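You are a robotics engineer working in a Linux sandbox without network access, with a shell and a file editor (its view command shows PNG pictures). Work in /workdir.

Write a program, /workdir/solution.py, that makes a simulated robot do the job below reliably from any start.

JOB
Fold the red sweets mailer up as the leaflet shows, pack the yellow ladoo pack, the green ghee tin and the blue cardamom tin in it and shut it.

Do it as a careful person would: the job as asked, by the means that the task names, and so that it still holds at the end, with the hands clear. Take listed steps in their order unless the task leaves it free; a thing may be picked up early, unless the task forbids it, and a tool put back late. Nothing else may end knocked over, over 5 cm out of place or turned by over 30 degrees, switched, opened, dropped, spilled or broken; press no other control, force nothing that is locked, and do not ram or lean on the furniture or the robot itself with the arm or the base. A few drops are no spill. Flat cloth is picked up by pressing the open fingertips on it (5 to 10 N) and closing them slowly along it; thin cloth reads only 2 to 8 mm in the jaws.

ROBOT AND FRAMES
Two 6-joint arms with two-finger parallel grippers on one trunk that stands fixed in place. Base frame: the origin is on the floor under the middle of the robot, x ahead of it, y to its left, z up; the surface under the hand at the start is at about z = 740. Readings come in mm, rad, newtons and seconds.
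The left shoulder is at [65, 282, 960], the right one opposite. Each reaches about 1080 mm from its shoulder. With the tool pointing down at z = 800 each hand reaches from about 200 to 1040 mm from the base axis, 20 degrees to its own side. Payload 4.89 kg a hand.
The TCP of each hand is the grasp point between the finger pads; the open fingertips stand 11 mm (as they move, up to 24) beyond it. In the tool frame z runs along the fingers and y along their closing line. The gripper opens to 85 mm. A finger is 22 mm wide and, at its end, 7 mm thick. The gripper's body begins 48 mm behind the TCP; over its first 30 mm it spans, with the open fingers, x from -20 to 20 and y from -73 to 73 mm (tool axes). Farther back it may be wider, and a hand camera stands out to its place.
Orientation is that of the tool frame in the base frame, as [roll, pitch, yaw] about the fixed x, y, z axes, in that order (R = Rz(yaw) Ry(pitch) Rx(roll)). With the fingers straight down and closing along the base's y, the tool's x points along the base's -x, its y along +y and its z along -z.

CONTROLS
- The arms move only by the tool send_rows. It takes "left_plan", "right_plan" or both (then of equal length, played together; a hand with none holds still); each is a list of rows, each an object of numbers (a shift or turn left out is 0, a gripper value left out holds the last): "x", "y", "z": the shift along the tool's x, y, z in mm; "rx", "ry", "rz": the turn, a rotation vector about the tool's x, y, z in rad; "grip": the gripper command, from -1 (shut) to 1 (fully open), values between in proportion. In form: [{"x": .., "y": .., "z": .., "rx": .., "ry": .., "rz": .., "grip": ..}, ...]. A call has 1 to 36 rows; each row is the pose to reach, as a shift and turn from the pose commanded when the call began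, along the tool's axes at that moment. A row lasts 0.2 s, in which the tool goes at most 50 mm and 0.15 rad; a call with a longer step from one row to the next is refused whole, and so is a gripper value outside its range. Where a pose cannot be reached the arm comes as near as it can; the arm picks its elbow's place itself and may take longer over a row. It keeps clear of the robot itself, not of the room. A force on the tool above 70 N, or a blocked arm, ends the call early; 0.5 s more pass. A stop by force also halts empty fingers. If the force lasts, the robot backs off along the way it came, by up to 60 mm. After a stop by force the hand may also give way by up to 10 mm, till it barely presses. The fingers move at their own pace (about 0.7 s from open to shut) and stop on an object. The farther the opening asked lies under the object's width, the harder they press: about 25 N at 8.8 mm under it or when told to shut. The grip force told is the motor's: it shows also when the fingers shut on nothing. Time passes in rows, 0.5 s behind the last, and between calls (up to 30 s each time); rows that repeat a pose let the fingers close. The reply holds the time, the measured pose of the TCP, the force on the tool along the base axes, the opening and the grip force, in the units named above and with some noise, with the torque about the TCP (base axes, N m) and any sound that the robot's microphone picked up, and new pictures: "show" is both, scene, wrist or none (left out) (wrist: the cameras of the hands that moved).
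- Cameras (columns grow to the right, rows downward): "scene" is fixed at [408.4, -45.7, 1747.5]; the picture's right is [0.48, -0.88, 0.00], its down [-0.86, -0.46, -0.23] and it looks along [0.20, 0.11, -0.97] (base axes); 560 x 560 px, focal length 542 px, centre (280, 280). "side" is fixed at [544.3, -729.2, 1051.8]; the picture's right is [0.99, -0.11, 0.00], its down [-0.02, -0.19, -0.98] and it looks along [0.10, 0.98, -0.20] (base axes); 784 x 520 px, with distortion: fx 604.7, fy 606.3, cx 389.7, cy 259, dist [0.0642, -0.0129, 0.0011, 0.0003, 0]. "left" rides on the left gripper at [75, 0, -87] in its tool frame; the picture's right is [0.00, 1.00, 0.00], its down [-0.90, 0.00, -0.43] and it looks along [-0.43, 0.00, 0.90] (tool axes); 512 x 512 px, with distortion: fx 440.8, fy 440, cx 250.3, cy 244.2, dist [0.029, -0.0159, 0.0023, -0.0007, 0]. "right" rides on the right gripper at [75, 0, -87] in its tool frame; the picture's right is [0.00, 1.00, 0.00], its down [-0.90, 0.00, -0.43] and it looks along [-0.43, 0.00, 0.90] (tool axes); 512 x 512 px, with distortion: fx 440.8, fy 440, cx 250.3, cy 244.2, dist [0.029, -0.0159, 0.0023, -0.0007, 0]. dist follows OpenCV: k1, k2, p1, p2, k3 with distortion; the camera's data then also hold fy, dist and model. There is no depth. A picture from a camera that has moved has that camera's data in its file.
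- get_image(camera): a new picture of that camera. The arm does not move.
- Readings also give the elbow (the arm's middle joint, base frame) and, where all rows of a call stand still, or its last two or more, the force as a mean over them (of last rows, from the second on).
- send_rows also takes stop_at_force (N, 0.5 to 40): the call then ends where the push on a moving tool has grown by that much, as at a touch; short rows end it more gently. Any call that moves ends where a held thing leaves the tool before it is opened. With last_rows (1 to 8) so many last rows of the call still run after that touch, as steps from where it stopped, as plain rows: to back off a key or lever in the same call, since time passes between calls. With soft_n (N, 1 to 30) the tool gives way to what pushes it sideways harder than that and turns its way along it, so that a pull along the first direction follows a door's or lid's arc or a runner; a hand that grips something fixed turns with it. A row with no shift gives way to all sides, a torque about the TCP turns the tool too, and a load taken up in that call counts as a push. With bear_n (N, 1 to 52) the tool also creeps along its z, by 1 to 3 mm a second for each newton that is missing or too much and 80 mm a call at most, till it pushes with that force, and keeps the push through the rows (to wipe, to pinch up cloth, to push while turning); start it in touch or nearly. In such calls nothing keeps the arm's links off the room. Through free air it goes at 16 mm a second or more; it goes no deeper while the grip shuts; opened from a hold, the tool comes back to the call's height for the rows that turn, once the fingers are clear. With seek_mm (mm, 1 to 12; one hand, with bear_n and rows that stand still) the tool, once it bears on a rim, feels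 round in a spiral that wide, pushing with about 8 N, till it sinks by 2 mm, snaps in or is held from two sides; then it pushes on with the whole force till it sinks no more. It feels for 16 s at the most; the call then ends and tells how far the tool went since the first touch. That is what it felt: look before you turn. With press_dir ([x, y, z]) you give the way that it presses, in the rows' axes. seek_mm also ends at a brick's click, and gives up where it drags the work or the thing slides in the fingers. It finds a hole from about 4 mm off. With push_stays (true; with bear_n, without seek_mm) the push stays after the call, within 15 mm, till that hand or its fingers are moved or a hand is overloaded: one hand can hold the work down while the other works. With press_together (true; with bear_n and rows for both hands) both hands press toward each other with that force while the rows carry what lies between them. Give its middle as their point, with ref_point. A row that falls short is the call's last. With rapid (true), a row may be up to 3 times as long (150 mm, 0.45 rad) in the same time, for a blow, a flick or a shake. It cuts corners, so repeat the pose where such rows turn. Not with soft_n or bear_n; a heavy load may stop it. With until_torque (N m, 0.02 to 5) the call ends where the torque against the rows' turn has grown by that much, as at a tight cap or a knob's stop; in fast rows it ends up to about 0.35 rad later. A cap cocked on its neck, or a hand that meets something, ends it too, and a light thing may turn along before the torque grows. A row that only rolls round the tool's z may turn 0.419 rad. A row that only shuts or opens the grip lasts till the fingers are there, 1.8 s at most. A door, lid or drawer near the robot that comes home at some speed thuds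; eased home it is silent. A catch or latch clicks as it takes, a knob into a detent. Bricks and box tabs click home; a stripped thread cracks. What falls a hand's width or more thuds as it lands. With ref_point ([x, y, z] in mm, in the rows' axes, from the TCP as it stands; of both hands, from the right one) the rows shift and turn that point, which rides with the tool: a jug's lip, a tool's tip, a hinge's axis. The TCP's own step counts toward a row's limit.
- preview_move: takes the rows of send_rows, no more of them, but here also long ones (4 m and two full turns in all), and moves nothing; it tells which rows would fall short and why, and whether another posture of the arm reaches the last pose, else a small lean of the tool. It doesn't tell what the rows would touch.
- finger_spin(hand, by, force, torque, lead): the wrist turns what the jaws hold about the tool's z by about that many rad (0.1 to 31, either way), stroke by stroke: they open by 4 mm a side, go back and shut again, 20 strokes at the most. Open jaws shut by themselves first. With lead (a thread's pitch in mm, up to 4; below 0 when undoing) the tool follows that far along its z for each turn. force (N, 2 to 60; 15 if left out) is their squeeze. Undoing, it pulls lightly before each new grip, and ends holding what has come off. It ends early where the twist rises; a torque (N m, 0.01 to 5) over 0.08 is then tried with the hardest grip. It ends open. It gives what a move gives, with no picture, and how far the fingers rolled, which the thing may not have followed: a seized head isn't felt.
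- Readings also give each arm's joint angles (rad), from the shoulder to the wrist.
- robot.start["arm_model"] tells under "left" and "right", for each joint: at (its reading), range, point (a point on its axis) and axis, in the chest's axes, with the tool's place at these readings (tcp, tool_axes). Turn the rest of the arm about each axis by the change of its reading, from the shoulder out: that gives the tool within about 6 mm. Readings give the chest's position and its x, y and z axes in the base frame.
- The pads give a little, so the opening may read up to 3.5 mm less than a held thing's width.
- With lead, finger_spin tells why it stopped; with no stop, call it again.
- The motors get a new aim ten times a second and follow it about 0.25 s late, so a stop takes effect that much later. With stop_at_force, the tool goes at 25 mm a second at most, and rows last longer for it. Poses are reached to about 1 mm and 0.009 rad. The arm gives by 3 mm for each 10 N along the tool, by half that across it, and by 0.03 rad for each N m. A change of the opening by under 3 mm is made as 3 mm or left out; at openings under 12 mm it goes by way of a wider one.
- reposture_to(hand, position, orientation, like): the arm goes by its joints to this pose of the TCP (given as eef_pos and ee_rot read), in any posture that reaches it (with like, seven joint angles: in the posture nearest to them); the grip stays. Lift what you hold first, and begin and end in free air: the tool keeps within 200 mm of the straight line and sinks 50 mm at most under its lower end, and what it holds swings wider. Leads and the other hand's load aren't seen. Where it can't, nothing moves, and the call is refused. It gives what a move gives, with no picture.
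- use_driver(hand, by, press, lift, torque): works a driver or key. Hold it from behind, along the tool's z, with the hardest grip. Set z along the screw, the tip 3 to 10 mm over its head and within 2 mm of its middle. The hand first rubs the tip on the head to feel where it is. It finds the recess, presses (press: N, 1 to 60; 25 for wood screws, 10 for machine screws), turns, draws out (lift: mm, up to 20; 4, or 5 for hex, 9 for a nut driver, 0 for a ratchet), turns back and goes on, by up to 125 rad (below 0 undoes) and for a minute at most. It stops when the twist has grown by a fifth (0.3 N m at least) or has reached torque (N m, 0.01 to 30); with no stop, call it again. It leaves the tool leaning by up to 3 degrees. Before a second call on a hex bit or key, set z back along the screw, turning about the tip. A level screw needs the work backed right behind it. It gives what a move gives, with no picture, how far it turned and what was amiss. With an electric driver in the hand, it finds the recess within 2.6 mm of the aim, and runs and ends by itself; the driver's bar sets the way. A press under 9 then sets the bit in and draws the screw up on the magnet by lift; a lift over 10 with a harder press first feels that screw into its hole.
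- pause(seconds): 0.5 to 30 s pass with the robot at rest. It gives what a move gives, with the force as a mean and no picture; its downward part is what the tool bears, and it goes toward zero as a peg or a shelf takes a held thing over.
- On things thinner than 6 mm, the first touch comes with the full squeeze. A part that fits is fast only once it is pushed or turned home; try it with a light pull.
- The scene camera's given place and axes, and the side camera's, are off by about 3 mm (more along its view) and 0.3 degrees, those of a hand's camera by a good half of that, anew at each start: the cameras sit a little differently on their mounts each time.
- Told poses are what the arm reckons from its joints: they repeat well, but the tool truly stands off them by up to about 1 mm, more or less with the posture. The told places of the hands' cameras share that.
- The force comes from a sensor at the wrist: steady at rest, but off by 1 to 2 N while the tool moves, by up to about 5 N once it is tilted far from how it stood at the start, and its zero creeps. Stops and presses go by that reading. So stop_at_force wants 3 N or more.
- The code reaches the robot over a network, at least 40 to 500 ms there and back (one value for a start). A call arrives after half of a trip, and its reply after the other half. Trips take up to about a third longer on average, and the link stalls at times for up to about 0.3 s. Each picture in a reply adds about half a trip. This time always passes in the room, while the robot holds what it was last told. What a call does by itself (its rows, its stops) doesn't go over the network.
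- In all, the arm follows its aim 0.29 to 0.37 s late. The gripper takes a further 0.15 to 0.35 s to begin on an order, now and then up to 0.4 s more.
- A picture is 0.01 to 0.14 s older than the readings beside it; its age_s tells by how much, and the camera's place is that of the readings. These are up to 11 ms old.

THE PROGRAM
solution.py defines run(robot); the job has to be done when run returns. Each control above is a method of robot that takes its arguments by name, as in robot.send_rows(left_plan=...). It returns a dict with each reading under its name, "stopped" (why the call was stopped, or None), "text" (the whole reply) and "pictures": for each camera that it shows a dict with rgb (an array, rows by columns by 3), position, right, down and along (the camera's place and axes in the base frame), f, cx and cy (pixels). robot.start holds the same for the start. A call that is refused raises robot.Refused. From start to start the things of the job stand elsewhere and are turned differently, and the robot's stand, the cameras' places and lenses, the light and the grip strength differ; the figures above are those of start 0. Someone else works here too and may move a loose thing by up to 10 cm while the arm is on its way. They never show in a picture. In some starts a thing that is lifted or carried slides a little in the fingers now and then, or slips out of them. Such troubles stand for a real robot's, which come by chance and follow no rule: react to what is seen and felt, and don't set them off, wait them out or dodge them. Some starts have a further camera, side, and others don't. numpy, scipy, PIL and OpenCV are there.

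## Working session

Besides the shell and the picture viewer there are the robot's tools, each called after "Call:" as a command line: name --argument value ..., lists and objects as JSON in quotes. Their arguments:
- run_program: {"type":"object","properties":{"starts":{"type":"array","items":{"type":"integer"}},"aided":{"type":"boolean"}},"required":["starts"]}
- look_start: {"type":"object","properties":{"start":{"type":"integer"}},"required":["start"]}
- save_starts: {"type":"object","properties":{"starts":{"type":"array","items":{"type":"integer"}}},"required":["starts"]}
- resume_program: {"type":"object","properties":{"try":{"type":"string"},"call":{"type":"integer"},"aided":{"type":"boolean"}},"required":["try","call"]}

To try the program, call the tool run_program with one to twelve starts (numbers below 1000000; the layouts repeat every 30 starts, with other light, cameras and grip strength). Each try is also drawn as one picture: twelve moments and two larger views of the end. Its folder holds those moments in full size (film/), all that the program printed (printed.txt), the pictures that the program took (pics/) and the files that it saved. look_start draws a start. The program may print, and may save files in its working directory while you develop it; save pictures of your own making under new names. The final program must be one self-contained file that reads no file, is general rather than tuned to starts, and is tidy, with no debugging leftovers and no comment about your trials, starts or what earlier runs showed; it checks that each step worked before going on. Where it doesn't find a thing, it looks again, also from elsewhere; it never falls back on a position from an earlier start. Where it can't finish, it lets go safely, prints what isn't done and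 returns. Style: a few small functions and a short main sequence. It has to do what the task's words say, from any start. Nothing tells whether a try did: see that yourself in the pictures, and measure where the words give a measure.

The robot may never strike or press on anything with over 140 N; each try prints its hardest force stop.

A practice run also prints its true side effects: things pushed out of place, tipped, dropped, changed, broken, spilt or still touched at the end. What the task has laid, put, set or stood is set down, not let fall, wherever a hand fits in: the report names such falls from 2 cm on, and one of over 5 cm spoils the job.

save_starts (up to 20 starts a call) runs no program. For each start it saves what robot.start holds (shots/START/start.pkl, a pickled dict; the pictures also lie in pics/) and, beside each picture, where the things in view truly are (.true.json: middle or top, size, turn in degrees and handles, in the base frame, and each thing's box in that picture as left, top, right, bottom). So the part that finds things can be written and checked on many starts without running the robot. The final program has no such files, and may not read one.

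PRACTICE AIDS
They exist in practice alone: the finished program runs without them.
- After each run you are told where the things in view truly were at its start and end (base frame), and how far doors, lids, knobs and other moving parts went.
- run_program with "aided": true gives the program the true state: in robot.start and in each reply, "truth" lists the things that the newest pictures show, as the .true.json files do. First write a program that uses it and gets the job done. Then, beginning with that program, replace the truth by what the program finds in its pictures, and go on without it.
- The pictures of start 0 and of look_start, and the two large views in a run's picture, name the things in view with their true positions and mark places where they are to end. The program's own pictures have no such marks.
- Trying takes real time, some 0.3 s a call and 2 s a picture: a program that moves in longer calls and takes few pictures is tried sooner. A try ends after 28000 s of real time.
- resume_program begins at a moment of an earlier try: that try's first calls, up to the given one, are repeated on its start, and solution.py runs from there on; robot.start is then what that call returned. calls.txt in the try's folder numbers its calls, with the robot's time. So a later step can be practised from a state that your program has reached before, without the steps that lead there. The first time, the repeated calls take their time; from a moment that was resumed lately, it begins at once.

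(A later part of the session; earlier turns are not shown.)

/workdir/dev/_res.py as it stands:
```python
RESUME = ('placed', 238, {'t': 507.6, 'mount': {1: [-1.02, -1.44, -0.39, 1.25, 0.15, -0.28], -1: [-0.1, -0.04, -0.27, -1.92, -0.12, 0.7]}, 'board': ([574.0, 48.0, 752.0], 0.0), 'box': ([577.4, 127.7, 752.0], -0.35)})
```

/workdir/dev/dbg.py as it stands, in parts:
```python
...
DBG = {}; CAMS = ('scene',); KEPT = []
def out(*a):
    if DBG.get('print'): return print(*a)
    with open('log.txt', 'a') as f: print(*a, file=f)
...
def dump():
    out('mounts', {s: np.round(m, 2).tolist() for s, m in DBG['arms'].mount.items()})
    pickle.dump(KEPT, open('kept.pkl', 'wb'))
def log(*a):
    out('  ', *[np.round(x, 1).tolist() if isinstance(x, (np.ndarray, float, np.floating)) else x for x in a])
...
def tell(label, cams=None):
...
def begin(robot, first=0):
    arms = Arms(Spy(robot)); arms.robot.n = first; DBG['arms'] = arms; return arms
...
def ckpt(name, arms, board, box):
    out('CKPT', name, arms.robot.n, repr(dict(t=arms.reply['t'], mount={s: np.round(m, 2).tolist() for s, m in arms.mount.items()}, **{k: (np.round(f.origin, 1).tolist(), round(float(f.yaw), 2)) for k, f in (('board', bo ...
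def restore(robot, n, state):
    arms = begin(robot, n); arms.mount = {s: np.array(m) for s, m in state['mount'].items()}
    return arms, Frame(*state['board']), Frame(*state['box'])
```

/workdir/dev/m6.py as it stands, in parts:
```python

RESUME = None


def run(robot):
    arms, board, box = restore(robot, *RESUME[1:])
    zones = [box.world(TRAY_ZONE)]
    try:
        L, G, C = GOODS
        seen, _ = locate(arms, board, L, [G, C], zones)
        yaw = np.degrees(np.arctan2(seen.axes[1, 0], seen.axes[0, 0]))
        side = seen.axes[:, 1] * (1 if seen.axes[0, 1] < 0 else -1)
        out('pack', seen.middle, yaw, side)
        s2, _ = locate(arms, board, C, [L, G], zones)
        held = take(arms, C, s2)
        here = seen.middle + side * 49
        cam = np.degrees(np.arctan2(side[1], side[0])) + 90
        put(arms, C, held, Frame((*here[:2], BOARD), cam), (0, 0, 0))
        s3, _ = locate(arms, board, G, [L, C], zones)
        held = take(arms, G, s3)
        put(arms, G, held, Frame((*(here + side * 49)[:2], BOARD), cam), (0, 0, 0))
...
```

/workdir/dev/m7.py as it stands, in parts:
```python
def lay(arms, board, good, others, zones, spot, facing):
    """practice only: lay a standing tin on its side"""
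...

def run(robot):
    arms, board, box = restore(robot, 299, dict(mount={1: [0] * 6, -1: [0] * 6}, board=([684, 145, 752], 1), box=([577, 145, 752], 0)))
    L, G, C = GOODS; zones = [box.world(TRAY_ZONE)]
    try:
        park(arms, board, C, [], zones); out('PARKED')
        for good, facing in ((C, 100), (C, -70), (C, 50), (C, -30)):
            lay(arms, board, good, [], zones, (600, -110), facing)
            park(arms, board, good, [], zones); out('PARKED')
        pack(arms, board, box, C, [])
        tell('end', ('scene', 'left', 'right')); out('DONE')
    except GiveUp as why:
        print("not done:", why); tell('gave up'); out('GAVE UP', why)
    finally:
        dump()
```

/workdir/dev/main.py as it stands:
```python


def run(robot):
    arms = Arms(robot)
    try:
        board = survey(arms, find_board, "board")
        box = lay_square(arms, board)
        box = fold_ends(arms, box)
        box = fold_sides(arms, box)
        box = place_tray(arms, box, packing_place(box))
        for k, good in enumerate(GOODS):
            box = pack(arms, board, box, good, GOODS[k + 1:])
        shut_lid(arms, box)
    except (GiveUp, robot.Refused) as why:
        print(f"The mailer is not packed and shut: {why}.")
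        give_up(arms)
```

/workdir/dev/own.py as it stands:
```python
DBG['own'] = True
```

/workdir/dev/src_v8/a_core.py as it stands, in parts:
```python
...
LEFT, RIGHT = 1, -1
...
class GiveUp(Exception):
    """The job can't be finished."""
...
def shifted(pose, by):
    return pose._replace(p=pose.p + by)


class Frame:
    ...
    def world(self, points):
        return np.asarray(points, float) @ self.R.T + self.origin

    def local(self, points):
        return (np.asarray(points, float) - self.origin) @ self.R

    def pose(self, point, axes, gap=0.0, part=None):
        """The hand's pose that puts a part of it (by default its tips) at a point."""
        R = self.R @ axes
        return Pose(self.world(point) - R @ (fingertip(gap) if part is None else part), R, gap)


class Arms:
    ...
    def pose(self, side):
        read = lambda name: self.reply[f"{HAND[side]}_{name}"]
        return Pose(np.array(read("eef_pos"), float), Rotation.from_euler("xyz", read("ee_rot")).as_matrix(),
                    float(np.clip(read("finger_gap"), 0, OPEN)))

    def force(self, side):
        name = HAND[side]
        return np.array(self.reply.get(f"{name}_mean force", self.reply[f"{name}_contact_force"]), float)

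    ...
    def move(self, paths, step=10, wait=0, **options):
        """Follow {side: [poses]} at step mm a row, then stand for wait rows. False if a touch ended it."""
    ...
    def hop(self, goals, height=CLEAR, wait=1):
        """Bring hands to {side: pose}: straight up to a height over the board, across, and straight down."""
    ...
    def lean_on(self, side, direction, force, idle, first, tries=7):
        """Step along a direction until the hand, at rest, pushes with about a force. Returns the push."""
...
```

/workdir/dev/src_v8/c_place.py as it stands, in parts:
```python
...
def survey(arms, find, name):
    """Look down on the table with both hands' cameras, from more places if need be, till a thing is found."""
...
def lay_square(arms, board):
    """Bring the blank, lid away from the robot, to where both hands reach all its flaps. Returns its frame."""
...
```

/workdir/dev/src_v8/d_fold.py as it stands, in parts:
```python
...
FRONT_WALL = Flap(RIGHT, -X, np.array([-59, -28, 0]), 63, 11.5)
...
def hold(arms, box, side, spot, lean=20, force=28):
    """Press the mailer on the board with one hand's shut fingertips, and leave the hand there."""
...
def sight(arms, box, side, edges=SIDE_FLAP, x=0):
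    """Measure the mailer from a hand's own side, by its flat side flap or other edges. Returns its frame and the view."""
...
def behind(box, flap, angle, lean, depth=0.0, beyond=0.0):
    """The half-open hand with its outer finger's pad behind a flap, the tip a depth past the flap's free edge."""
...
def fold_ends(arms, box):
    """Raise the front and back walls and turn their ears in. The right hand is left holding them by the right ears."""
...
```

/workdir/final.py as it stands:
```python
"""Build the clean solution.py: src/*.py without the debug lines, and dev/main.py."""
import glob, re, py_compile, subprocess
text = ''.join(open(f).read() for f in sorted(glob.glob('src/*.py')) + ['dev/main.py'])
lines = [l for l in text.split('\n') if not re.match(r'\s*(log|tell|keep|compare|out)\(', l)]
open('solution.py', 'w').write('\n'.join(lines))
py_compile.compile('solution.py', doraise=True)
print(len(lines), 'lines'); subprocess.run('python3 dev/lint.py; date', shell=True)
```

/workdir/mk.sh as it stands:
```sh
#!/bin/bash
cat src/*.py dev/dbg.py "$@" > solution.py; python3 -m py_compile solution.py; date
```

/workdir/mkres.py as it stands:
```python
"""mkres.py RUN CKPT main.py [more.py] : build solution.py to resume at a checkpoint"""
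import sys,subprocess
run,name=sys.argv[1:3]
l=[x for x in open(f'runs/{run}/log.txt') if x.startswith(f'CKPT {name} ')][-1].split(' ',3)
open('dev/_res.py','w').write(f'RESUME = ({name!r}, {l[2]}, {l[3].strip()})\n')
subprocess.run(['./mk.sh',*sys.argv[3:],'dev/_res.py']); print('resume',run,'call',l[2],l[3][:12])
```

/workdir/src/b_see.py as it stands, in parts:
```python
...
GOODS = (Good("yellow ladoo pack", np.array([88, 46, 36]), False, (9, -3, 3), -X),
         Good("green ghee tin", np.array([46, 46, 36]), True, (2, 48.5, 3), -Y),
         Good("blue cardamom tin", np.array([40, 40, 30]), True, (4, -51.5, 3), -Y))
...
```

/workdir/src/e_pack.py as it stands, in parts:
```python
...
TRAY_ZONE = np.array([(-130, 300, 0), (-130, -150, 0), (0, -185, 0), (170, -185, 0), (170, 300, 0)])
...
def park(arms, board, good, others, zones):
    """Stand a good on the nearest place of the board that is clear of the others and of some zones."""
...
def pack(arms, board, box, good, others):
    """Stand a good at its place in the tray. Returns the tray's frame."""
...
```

Call:
resume_program --try "076_start120" --call 299 --aided true

```text
start 120: the program ran to its end; ended at 1426 s after 271 calls; force stops 0; side effects: none; picture: runs/079_start120/film.png
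truly, at the start (base frame, mm): red sweets mailer middle [600.0, 219.0, 753.0], turned -89.0 degrees; yellow ladoo pack middle [768.0, -110.0, 770.0], turned 34.0 degrees; red sweets mailer inside top [604.0, 219.0, 755.0], turned -89.0 degrees; green ghee tin middle [697.0, 12.0, 770.0], turned 160.0 degrees; blue cardamom tin middle [580.0, -134.0, 767.0], turned -45.0 degrees; red sweets mailer left back ear middle [687.0, 336.0, 753.0], turned to 0.0 degrees (shut 90.0, open 0.0); red sweets mailer left outer wall middle [597.0, 344.0, 753.0], turned to 0.0 degrees (shut 90.0, open 0.0); red sweets mailer back wall middle [690.0, 220.0, 753.0], turned to -0.0 degrees (shut 90.0, open 0.0); red sweets mailer left wall top middle [597.0, 378.0, 753.0], turned to -0.0 degrees (shut 90.0, open 0.0); red sweets mailer left inner wall middle [596.0, 413.0, 753.0], turned to -0.0 degrees (shut 90.0, open 0.0); red sweets mailer left front ear middle [508.0, 333.0, 753.0], turned to -0.0 degrees (shut 90.0, open 0.0); red sweets mailer left lid wing middle [778.0, 327.0, 753.0], turned to 0.0 degrees (shut 90.0, open 0.0); red sweets mailer front wall middle [509.0, 217.0, 753.0], turned to 0.0 degrees (shut 90.0, open 0.0); red sweets mailer lid middle [779.0, 222.0, 753.0], turned to 0.0 degrees (shut 90.0, open 0.0); pale packing board middle [684.0, 145.0, 746.0], turned -89.0 degrees; red sweets mailer right back ear middle [691.0, 104.0, 753.0], turned to 0.0 degrees (shut 90.0, open 0.0)
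truly, at the end (base frame, mm): red sweets mailer middle [577.0, 145.0, 753.0], turned -90.0 degrees; yellow ladoo pack middle [587.0, 143.0, 773.0], turned 1.0 degrees; red sweets mailer inside top [581.0, 145.0, 755.0], turned -90.0 degrees; green ghee tin middle [580.0, 194.0, 773.0], turned 161.0 degrees; blue cardamom tin middle [581.0, 93.0, 770.0], turned 83.0 degrees; red sweets mailer tuck flap middle [693.0, 145.0, 948.0], turned to -0.3 degrees (shut 90.0, open 0.0); red sweets mailer lid middle [660.0, 145.0, 869.0], turned to -22.3 degrees (shut 90.0, open 0.0); red sweets mailer right lid wing middle [660.0, 40.0, 870.0], turned to 0.0 degrees (shut 90.0, open 0.0); red sweets mailer right wall top middle [578.0, 54.0, 816.0], turned to 91.4 degrees (shut 90.0, open 0.0); red sweets mailer left lid wing middle [660.0, 250.0, 870.0], turned to -0.0 degrees (shut 90.0, open 0.0); red sweets mailer left wall top middle [577.0, 235.0, 816.0], turned to 91.5 degrees (shut 90.0, open 0.0); red sweets mailer front wall middle [519.0, 145.0, 785.0], turned to 90.6 degrees (shut 90.0, open 0.0); red sweets mailer right inner wall middle [578.0, 58.0, 785.0], turned to 87.9 degrees (shut 90.0, open 0.0); red sweets mailer right outer wall middle [578.0, 51.0, 785.0], turned to 89.6 degrees (shut 90.0, open 0.0); red sweets mailer right front ear middle [545.0, 55.0, 783.0], turned to 89.8 degrees (shut 90.0, open 0.0); red sweets mailer right back ear middle [611.0, 55.0, 784.0], turned to 89.5 degrees (shut 90.0, open 0.0)
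truly, parts that move: red sweets mailer left back ear turns from 90 (shut) to 0 (open) degrees: 0 at the start, 0 to 89.5 on the way, 89.5 at the end; red sweets mailer left outer wall turns from 90 (shut) to 0 (open) degrees: 0 at the start, 0 to 89.6 on the way, 89.6 at the end; red sweets mailer back wall turns from 90 (shut) to 0 (open) degrees: -0 at the start, -0 to 89.4 on the way, 89.4 at the end; red sweets mailer left wall top turns from 90 (shut) to 0 (open) degrees: -0 at the start, -0 to 91.5 on the way, 91.5 at the end; red sweets mailer left inner wall turns from 90 (shut) to 0 (open) degrees: -0 at the start, -0 to 87.8 on the way, 87.8 at the end; red sweets mailer left front ear turns from 90 (shut) to 0 (open) degrees: -0 at the start, -0 to -0 on the way, -0 at the end; red sweets mailer left lid wing turns from 90 (shut) to 0 (open) degrees: 0 at the start, 0 to 0 on the way, -0 at the end; red sweets mailer front wall turns from 90 (shut) to 0 (open) degrees: 0 at the start, 0 to 90.6 on the way, 90.6 at the end
```

```bash
cd /workdir && grep -v -E "sees|over:|put:|label|heading" runs/079_start120/log.txt | cut -c1-220 | tr '\n' '|' | sed 's/   / /g; s/PARKED/PARKED\n/g'
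```

```text
 good 23.7 [565.4, -106.7, 775.2] 90.0 [40, 40, 30]| facing -150.9 [-125.3, -246.4, 0.0]| gap 39.7| down [0.5, -0.6, 0.4] [-0.6, -0.2, 1.5]| good 31.2 [567.2, -104.4, 773.6] 90.0 [40, 40, 30]| facing 0.9 [-125.3, -246.4, 0.0]| gap 38.9| down [0.5, -0.2, -0.2] [-1.4, -0.2, -0.5]|PARKED
| good 13.6 [563.3, -101.8, 767.0] 0.0 [40, 40, 30]| gap 39.2| msg[337]: heard: thud | stopped in row 7 (right hand): the held thing left the tool; the commanded pose is now the measured one| good 19.1 [610.6, -154.1, 776.2] 90.0 [40, 40, 30]|LAID [ 0.92 -0.39  0.  ] {'name': 'blue cardamom tin', 'centre': [612.0, -153.0, 771.0], 'size': [40.0, 40.0, 30.0], 'yaw': 54.0, 'tilt': 87, 'foot_top_z': [748.0, 795.0]}| gap 39.2| down [0.8, -0.5, 2.2] [0.1, 0.2, 0.4]| good 16.9 [601.5, -114.9, 774.4] 90.0 [40, 40, 30]| facing 100.4 [-83.6, -256.7, 0.0]| gap 39.2| down [-0.0, -0.3, -0.5] [0.0, 0.5, 1.0]| good 31.4 [605.5, -113.1, 773.6] 90.0 [40, 40, 30]| facing -1.0 [-83.6, -256.7, 0.0]| gap 39.2| down [0.5, 0.4, -0.3] [-1.2, -0.2, 0.2]|PARKED
| good 14.0 [605.4, -110.5, 771.0] 3.9 [40, 40, 30]| gap 38.9| good 31.6 [597.8, -114.2, 773.6] 90.0 [40, 40, 30]|LAID [-0.03 -1.  0.  ] {'name': 'blue cardamom tin', 'centre': [597.0, -115.0, 772.0], 'size': [40.0, 40.0, 30.0], 'yaw': -5.0, 'tilt': 87, 'foot_top_z': [744.0, 799.0]}| gap 39.2| down [1.0, -0.4, -1.7] [0.4, 0.2, 0.7]| good 34.4 [602.0, -109.0, 772.6] 90.0 [40, 40, 30]| facing -71.5 [-83.6, -256.7, 0.0]| gap 39.2| down [0.4, -0.2, -2.5] [0.1, 0.0, 1.5]| good 32.0 [592.6, -116.2, 773.6] 90.0 [40, 40, 30]| facing 0.5 [-94.0, -256.7, 0.0]| gap 39.2| msg[436]: stopped in row 21 (right hand): the held thing left the tool; the commanded pose is now the measured one| good 13.9 [614.6, -117.0, 769.7] 4.8 [40, 40, 30]| facing 180.0 [-73.1, -256.7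, 0.0]| gap 38.9| down [0.8, -0.2, 3.3] [0.2, 0.0, 1.1]|PARKED
| good 13.0 [616.8, -112.4, 767.0] 0.0 [40, 40, 30]| gap 39.2| good 32.0 [600.6, -116.7, 773.7] 90.0 [40, 40, 30]|LAID [-0.02 -1.  0.  ] {'name': 'blue cardamom tin', 'centre': [600.0, -118.0, 772.0], 'size': [40.0, 40.0, 30.0], 'yaw': -164.0, 'tilt': 87, 'foot_top_z': [748.0, 795.0]}| gap 39.2| down [0.0, 0.0, -1.8] [0.2, 0.4, 1.0]| good 24.7 [600.5, -111.4, 775.2] 90.0 [40, 40, 30]| facing 47.6 [-83.6, -256.7, 0.0]| gap 38.9| down [0.3, 0.2, 1.3] [-1.1, -0.2, 0.3]|PARKED
| good 14.7 [605.6, -108.9, 769.9] 5.0 [40, 40, 30]| gap 38.9| good 32.1 [599.9, -110.9, 773.3] 90.0 [40, 40, 30]|LAID [-0.04 -1.  0.  ] {'name': 'blue cardamom tin', 'centre': [600.0, -112.0, 772.0], 'size': [40.0, 40.0, 30.0], 'yaw': -164.0, 'tilt': 87, 'foot_top_z': [748.0, 795.0]}| gap 39.2| down [0.1, -0.1, -1.3] [0.8, 0.3, 0.7]| good 32.0 [602.0, -107.8, 771.7] 90.0 [40, 40, 30]| facing -30.6 [-83.6, -246.4, 0.0]| gap 38.9| down [0.7, -0.1, -2.3] [-1.2, -0.3, 0.6]|PARKED
| good 14.6 [606.1, -103.5, 769.8] 5.1 [40, 40, 30]| gap 35.1| good 13.5 [671.4, -134.3, 767.0] 0.0 [40, 40, 30]| gap 39.2| fit 100.0 [38.0, 38.0]| [563] Frame((576.6,145.2,752),0.18) error -0.4 0.2 0.2| down [-0.1, 0.0, 0.2] [0.5, 0.4, 1.2]| covered 0.0|[570] end:  | L[0,1,0] R[-1,0,-1]|DONE|mounts {1: [0, 0, 0, 0, 0, 0], -1: [0, 0, 0, 0, 0, 0]}|
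```

```bash
cd /workdir && cp -r src dev/src_v9 && python3 - <<'EOF'
s=open('/workdir/dev/m7.py').read()
s=s[:s.index('def run(robot)')]+'''RESUME = None


def run(robot):
    arms, board, box = restore(robot, *RESUME[1:])
    L, G, C = GOODS; zones = [box.world(TRAY_ZONE)]
    try:
        pack(arms, board, box, L, [G, C])
        park(arms, board, G, [C], zones); out('PARKED')
        for good, facing in ((G, 120), (G, -100), (G, 45), (G, 170)):
            lay(arms, board, good, [C], zones, (640, -150), facing)
            park(arms, board, good, [C], zones); out('PARKED', DBG['last'].get(good.name))
        pack(arms, board, box, G, [C])
        tell('end', ('scene', 'left', 'right')); out('DONE', DBG['last'].get(G.name))
    except GiveUp as why:
        print("not done:", why); tell('gave up'); out('GAVE UP', why)
    finally:
        dump()
'''
open('/workdir/dev/m8.py','w').write(s)
EOF
python3 mkres.py 072_start116 placed dev/m8.py dev/own.py
```

```text
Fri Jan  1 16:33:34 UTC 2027
resume 072_start116 call 238 {'t': 507.6,
```

Call:
resume_program --try "072_start116" --call 238 --aided true

```text
start 116: the program ran to its end; ended at 1237 s after 280 calls; force stops 0; side effects: none; picture: runs/080_start116/film.png
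truly, at the start (base frame, mm): red sweets mailer middle [491.0, 125.0, 753.0], turned -90.0 degrees; yellow ladoo pack middle [602.0, -189.0, 770.0], turned 64.0 degrees; red sweets mailer inside top [495.0, 125.0, 755.0], turned -90.0 degrees; green ghee tin middle [598.0, -312.0, 763.0], turned 79.0 degrees; blue cardamom tin middle [491.0, -218.0, 767.0], turned 17.0 degrees; red sweets mailer left outer wall middle [491.0, 250.0, 753.0], turned to 0.0 degrees (shut 90.0, open 0.0); red sweets mailer left back ear middle [580.0, 241.0, 753.0], turned to 0.0 degrees (shut 90.0, open 0.0); red sweets mailer back wall middle [582.0, 125.0, 753.0], turned to -0.0 degrees (shut 90.0, open 0.0); red sweets mailer left wall top middle [491.0, 285.0, 753.0], turned to -0.0 degrees (shut 90.0, open 0.0); red sweets mailer left inner wall middle [491.0, 319.0, 753.0], turned to -0.0 degrees (shut 90.0, open 0.0); red sweets mailer left front ear middle [402.0, 241.0, 753.0], turned to -0.0 degrees (shut 90.0, open 0.0); red sweets mailer front wall middle [401.0, 125.0, 753.0], turned to 0.0 degrees (shut 90.0, open 0.0); red sweets mailer left lid wing middle [671.0, 230.0, 753.0], turned to 0.0 degrees (shut 90.0, open 0.0); red sweets mailer lid middle [670.0, 125.0, 753.0], turned to 0.0 degrees (shut 90.0, open 0.0); pale packing board middle [574.0, 50.0, 746.0], turned -90.0 degrees; red sweets mailer right back ear middle [580.0, 9.0, 753.0], turned to 0.0 degrees (shut 90.0, open 0.0)
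truly, at the end (base frame, mm): red sweets mailer middle [579.0, 127.0, 753.0], turned -90.0 degrees; yellow ladoo pack middle [587.0, 123.0, 773.0], turned 0.0 degrees; red sweets mailer inside top [583.0, 127.0, 755.0], turned -90.0 degrees; green ghee tin middle [581.0, 175.0, 773.0], turned 170.0 degrees; blue cardamom tin middle [492.0, -218.0, 767.0], turned 17.0 degrees; red sweets mailer tuck flap middle [688.0, 127.0, 950.0], turned to -0.0 degrees (shut 90.0, open 0.0); red sweets mailer lid middle [659.0, 127.0, 870.0], turned to -19.9 degrees (shut 90.0, open 0.0); red sweets mailer right lid wing middle [659.0, 22.0, 871.0], turned to 0.0 degrees (shut 90.0, open 0.0); red sweets mailer right wall top middle [579.0, 37.0, 816.0], turned to 92.4 degrees (shut 90.0, open 0.0); red sweets mailer left lid wing middle [659.0, 232.0, 871.0], turned to 0.0 degrees (shut 90.0, open 0.0); red sweets mailer left wall top middle [579.0, 217.0, 816.0], turned to 90.7 degrees (shut 90.0, open 0.0); red sweets mailer front wall middle [520.0, 127.0, 785.0], turned to 90.6 degrees (shut 90.0, open 0.0); red sweets mailer right inner wall middle [579.0, 41.0, 785.0], turned to 86.9 degrees (shut 90.0, open 0.0); red sweets mailer right outer wall middle [579.0, 34.0, 785.0], turned to 89.6 degrees (shut 90.0, open 0.0); red sweets mailer right front ear middle [546.0, 37.0, 783.0], turned to 89.5 degrees (shut 90.0, open 0.0); red sweets mailer right back ear middle [612.0, 37.0, 784.0], turned to 89.5 degrees (shut 90.0, open 0.0)
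truly, parts that move: red sweets mailer left outer wall turns from 90 (shut) to 0 (open) degrees: 0 at the start, 0 to 89.6 on the way, 89.6 at the end; red sweets mailer left back ear turns from 90 (shut) to 0 (open) degrees: 0 at the start, 0 to 0 on the way, 0 at the end; red sweets mailer back wall turns from 90 (shut) to 0 (open) degrees: -0 at the start, -0 to 89.4 on the way, 89.4 at the end; red sweets mailer left wall top turns from 90 (shut) to 0 (open) degrees: -0 at the start, -0 to 90.7 on the way, 90.7 at the end; red sweets mailer left inner wall turns from 90 (shut) to 0 (open) degrees: -0 at the start, -0 to 88.6 on the way, 88.6 at the end; red sweets mailer left front ear turns from 90 (shut) to 0 (open) degrees: -0 at the start, -0 to 89.5 on the way, 89.5 at the end; red sweets mailer front wall turns from 90 (shut) to 0 (open) degrees: 0 at the start, 0 to 90.7 on the way, 90.6 at the end; red sweets mailer left lid wing turns from 90 (shut) to 0 (open) degrees: 0 at the start, 0 to 0 on the way, 0 at the end
```

```bash
cd /workdir && grep -v -E "sees|over:|put:|label|heading|down" runs/080_start116/log.txt | sed "s/'name': 'green ghee tin', //; s/'size': [^]]*\], //; s/, 'foot_top_z.*//" | cut -c1-220 | tr '\n' '|' | sed 's/   / /g; s/PARKED/\nPARKED/g'
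```

```text
 good 10.7 [628.5, -195.6, 770.0] 0.0 [88, 46, 36]| gap 45.2| fit 100.0 [38.0, 38.0]| [253] Frame((577.8,127.2,752),-0.14) error -1.2 0.2 -0.1| covered 29.4| good 16.8 [598.6, -312.0, 761.6] 15.9 [46, 46, 36]| facing -12.1 [20.6, -305.0, 0.0]| gap 45.2|
PARKED| good 13.2 [541.3, -222.2, 770.0] 0.0 [46, 46, 36]| gap 45.2| good 17.9 [640.1, -157.8, 770.8] 90.0 [46, 46, 36]|LAID [ 0.02 -1. -0.  ] {'centre': [639.0, -159.0, 775.0], 'yaw': 0.0, 'tilt': 88| gap 45.2| good 19.6 [640.8, -146.5, 770.6] 90.0 [46, 46, 36]| facing 120.6 [71.9, -193.2, 0.0]| gap 44.9| good 17.7 [645.0, -142.4, 770.8] 90.0 [46, 46, 36]| facing 0.2 [71.9, -193.2, 0.0]| gap 44.9|
PARKED {'centre': [644.0, -144.0, 775.0], 'yaw': -1.0, 'tilt': 88| good 11.8 [646.4, -147.4, 770.0] 0.0 [46, 46, 36]| gap 45.2| good 18.0 [635.3, -158.4, 771.0] 90.0 [46, 46, 36]|LAID [ 0.07 -1. -0.  ] {'centre': [635.0, -160.0, 775.0], 'yaw': 3.0, 'tilt': 88| gap 44.9| good 18.3 [640.8, -146.4, 770.9] 90.0 [46, 46, 36]| facing -100.0 [61.7, -193.2, 0.0]| gap 44.9| good 17.1 [634.8, -144.6, 770.5] 90.0 [46, 46, 36]| facing -0.9 [61.7, -193.2, 0.0]| gap 45.2|
PARKED {'centre': [634.0, -146.0, 775.0], 'yaw': -1.0, 'tilt': 88| good 11.3 [635.0, -148.4, 770.0] 0.0 [46, 46, 36]| gap 45.2| good 17.5 [642.8, -157.0, 770.6] 90.0 [46, 46, 36]|LAID [ 0.02 -1. -0.  ] {'centre': [642.0, -158.0, 775.0], 'yaw': 1.0, 'tilt': 88| gap 44.9| good 22.9 [639.9, -151.4, 771.8] 90.0 [46, 46, 36]| facing 44.9 [61.7, -203.3, 0.0]| gap 44.9|
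PARKED {'centre': [639.0, -153.0, 775.0], 'yaw': 45.0, 'tilt': 88| good 11.4 [636.2, -156.6, 770.0] 0.0 [46, 46, 36]| gap 44.9| good 17.6 [641.9, -157.3, 770.8] 90.0 [46, 46, 36]|LAID [ 0. -1. -0.] {'centre': [641.0, -159.0, 775.0], 'yaw': 0.0, 'tilt': 88| gap 44.9| good 21.0 [640.8, -147.5, 771.2] 90.0 [46, 46, 36]| facing 169.9 [71.9, -193.2, 0.0]| gap 44.9| good 18.1 [646.2, -143.6, 770.8] 90.0 [46, 46, 36]| facing 0.5 [71.9, -193.2, 0.0]| gap 44.9|
PARKED {'centre': [646.0, -145.0, 774.0], 'yaw': 0.0, 'tilt': 88| good 11.9 [646.1, -147.5, 770.0] 0.0 [46, 46, 36]| gap 44.9| fit 100.0 [38.0, 38.0]| [511] Frame((578.2,127.3,752),0.13) error -0.8 0.3 0.1| covered 0.0|[518] end:  | L[1,0,0] R[1,1,0]|DONE {'centre': [581.0, 175.0, 773.0], 'yaw': 170.0, 'tilt': 0|mounts {1: [-1.02, -1.44, -0.39, 1.25, 0.15, -0.28], -1: [-0.1, -0.04, -0.27, -1.92, -0.12, 0.7]}|
```

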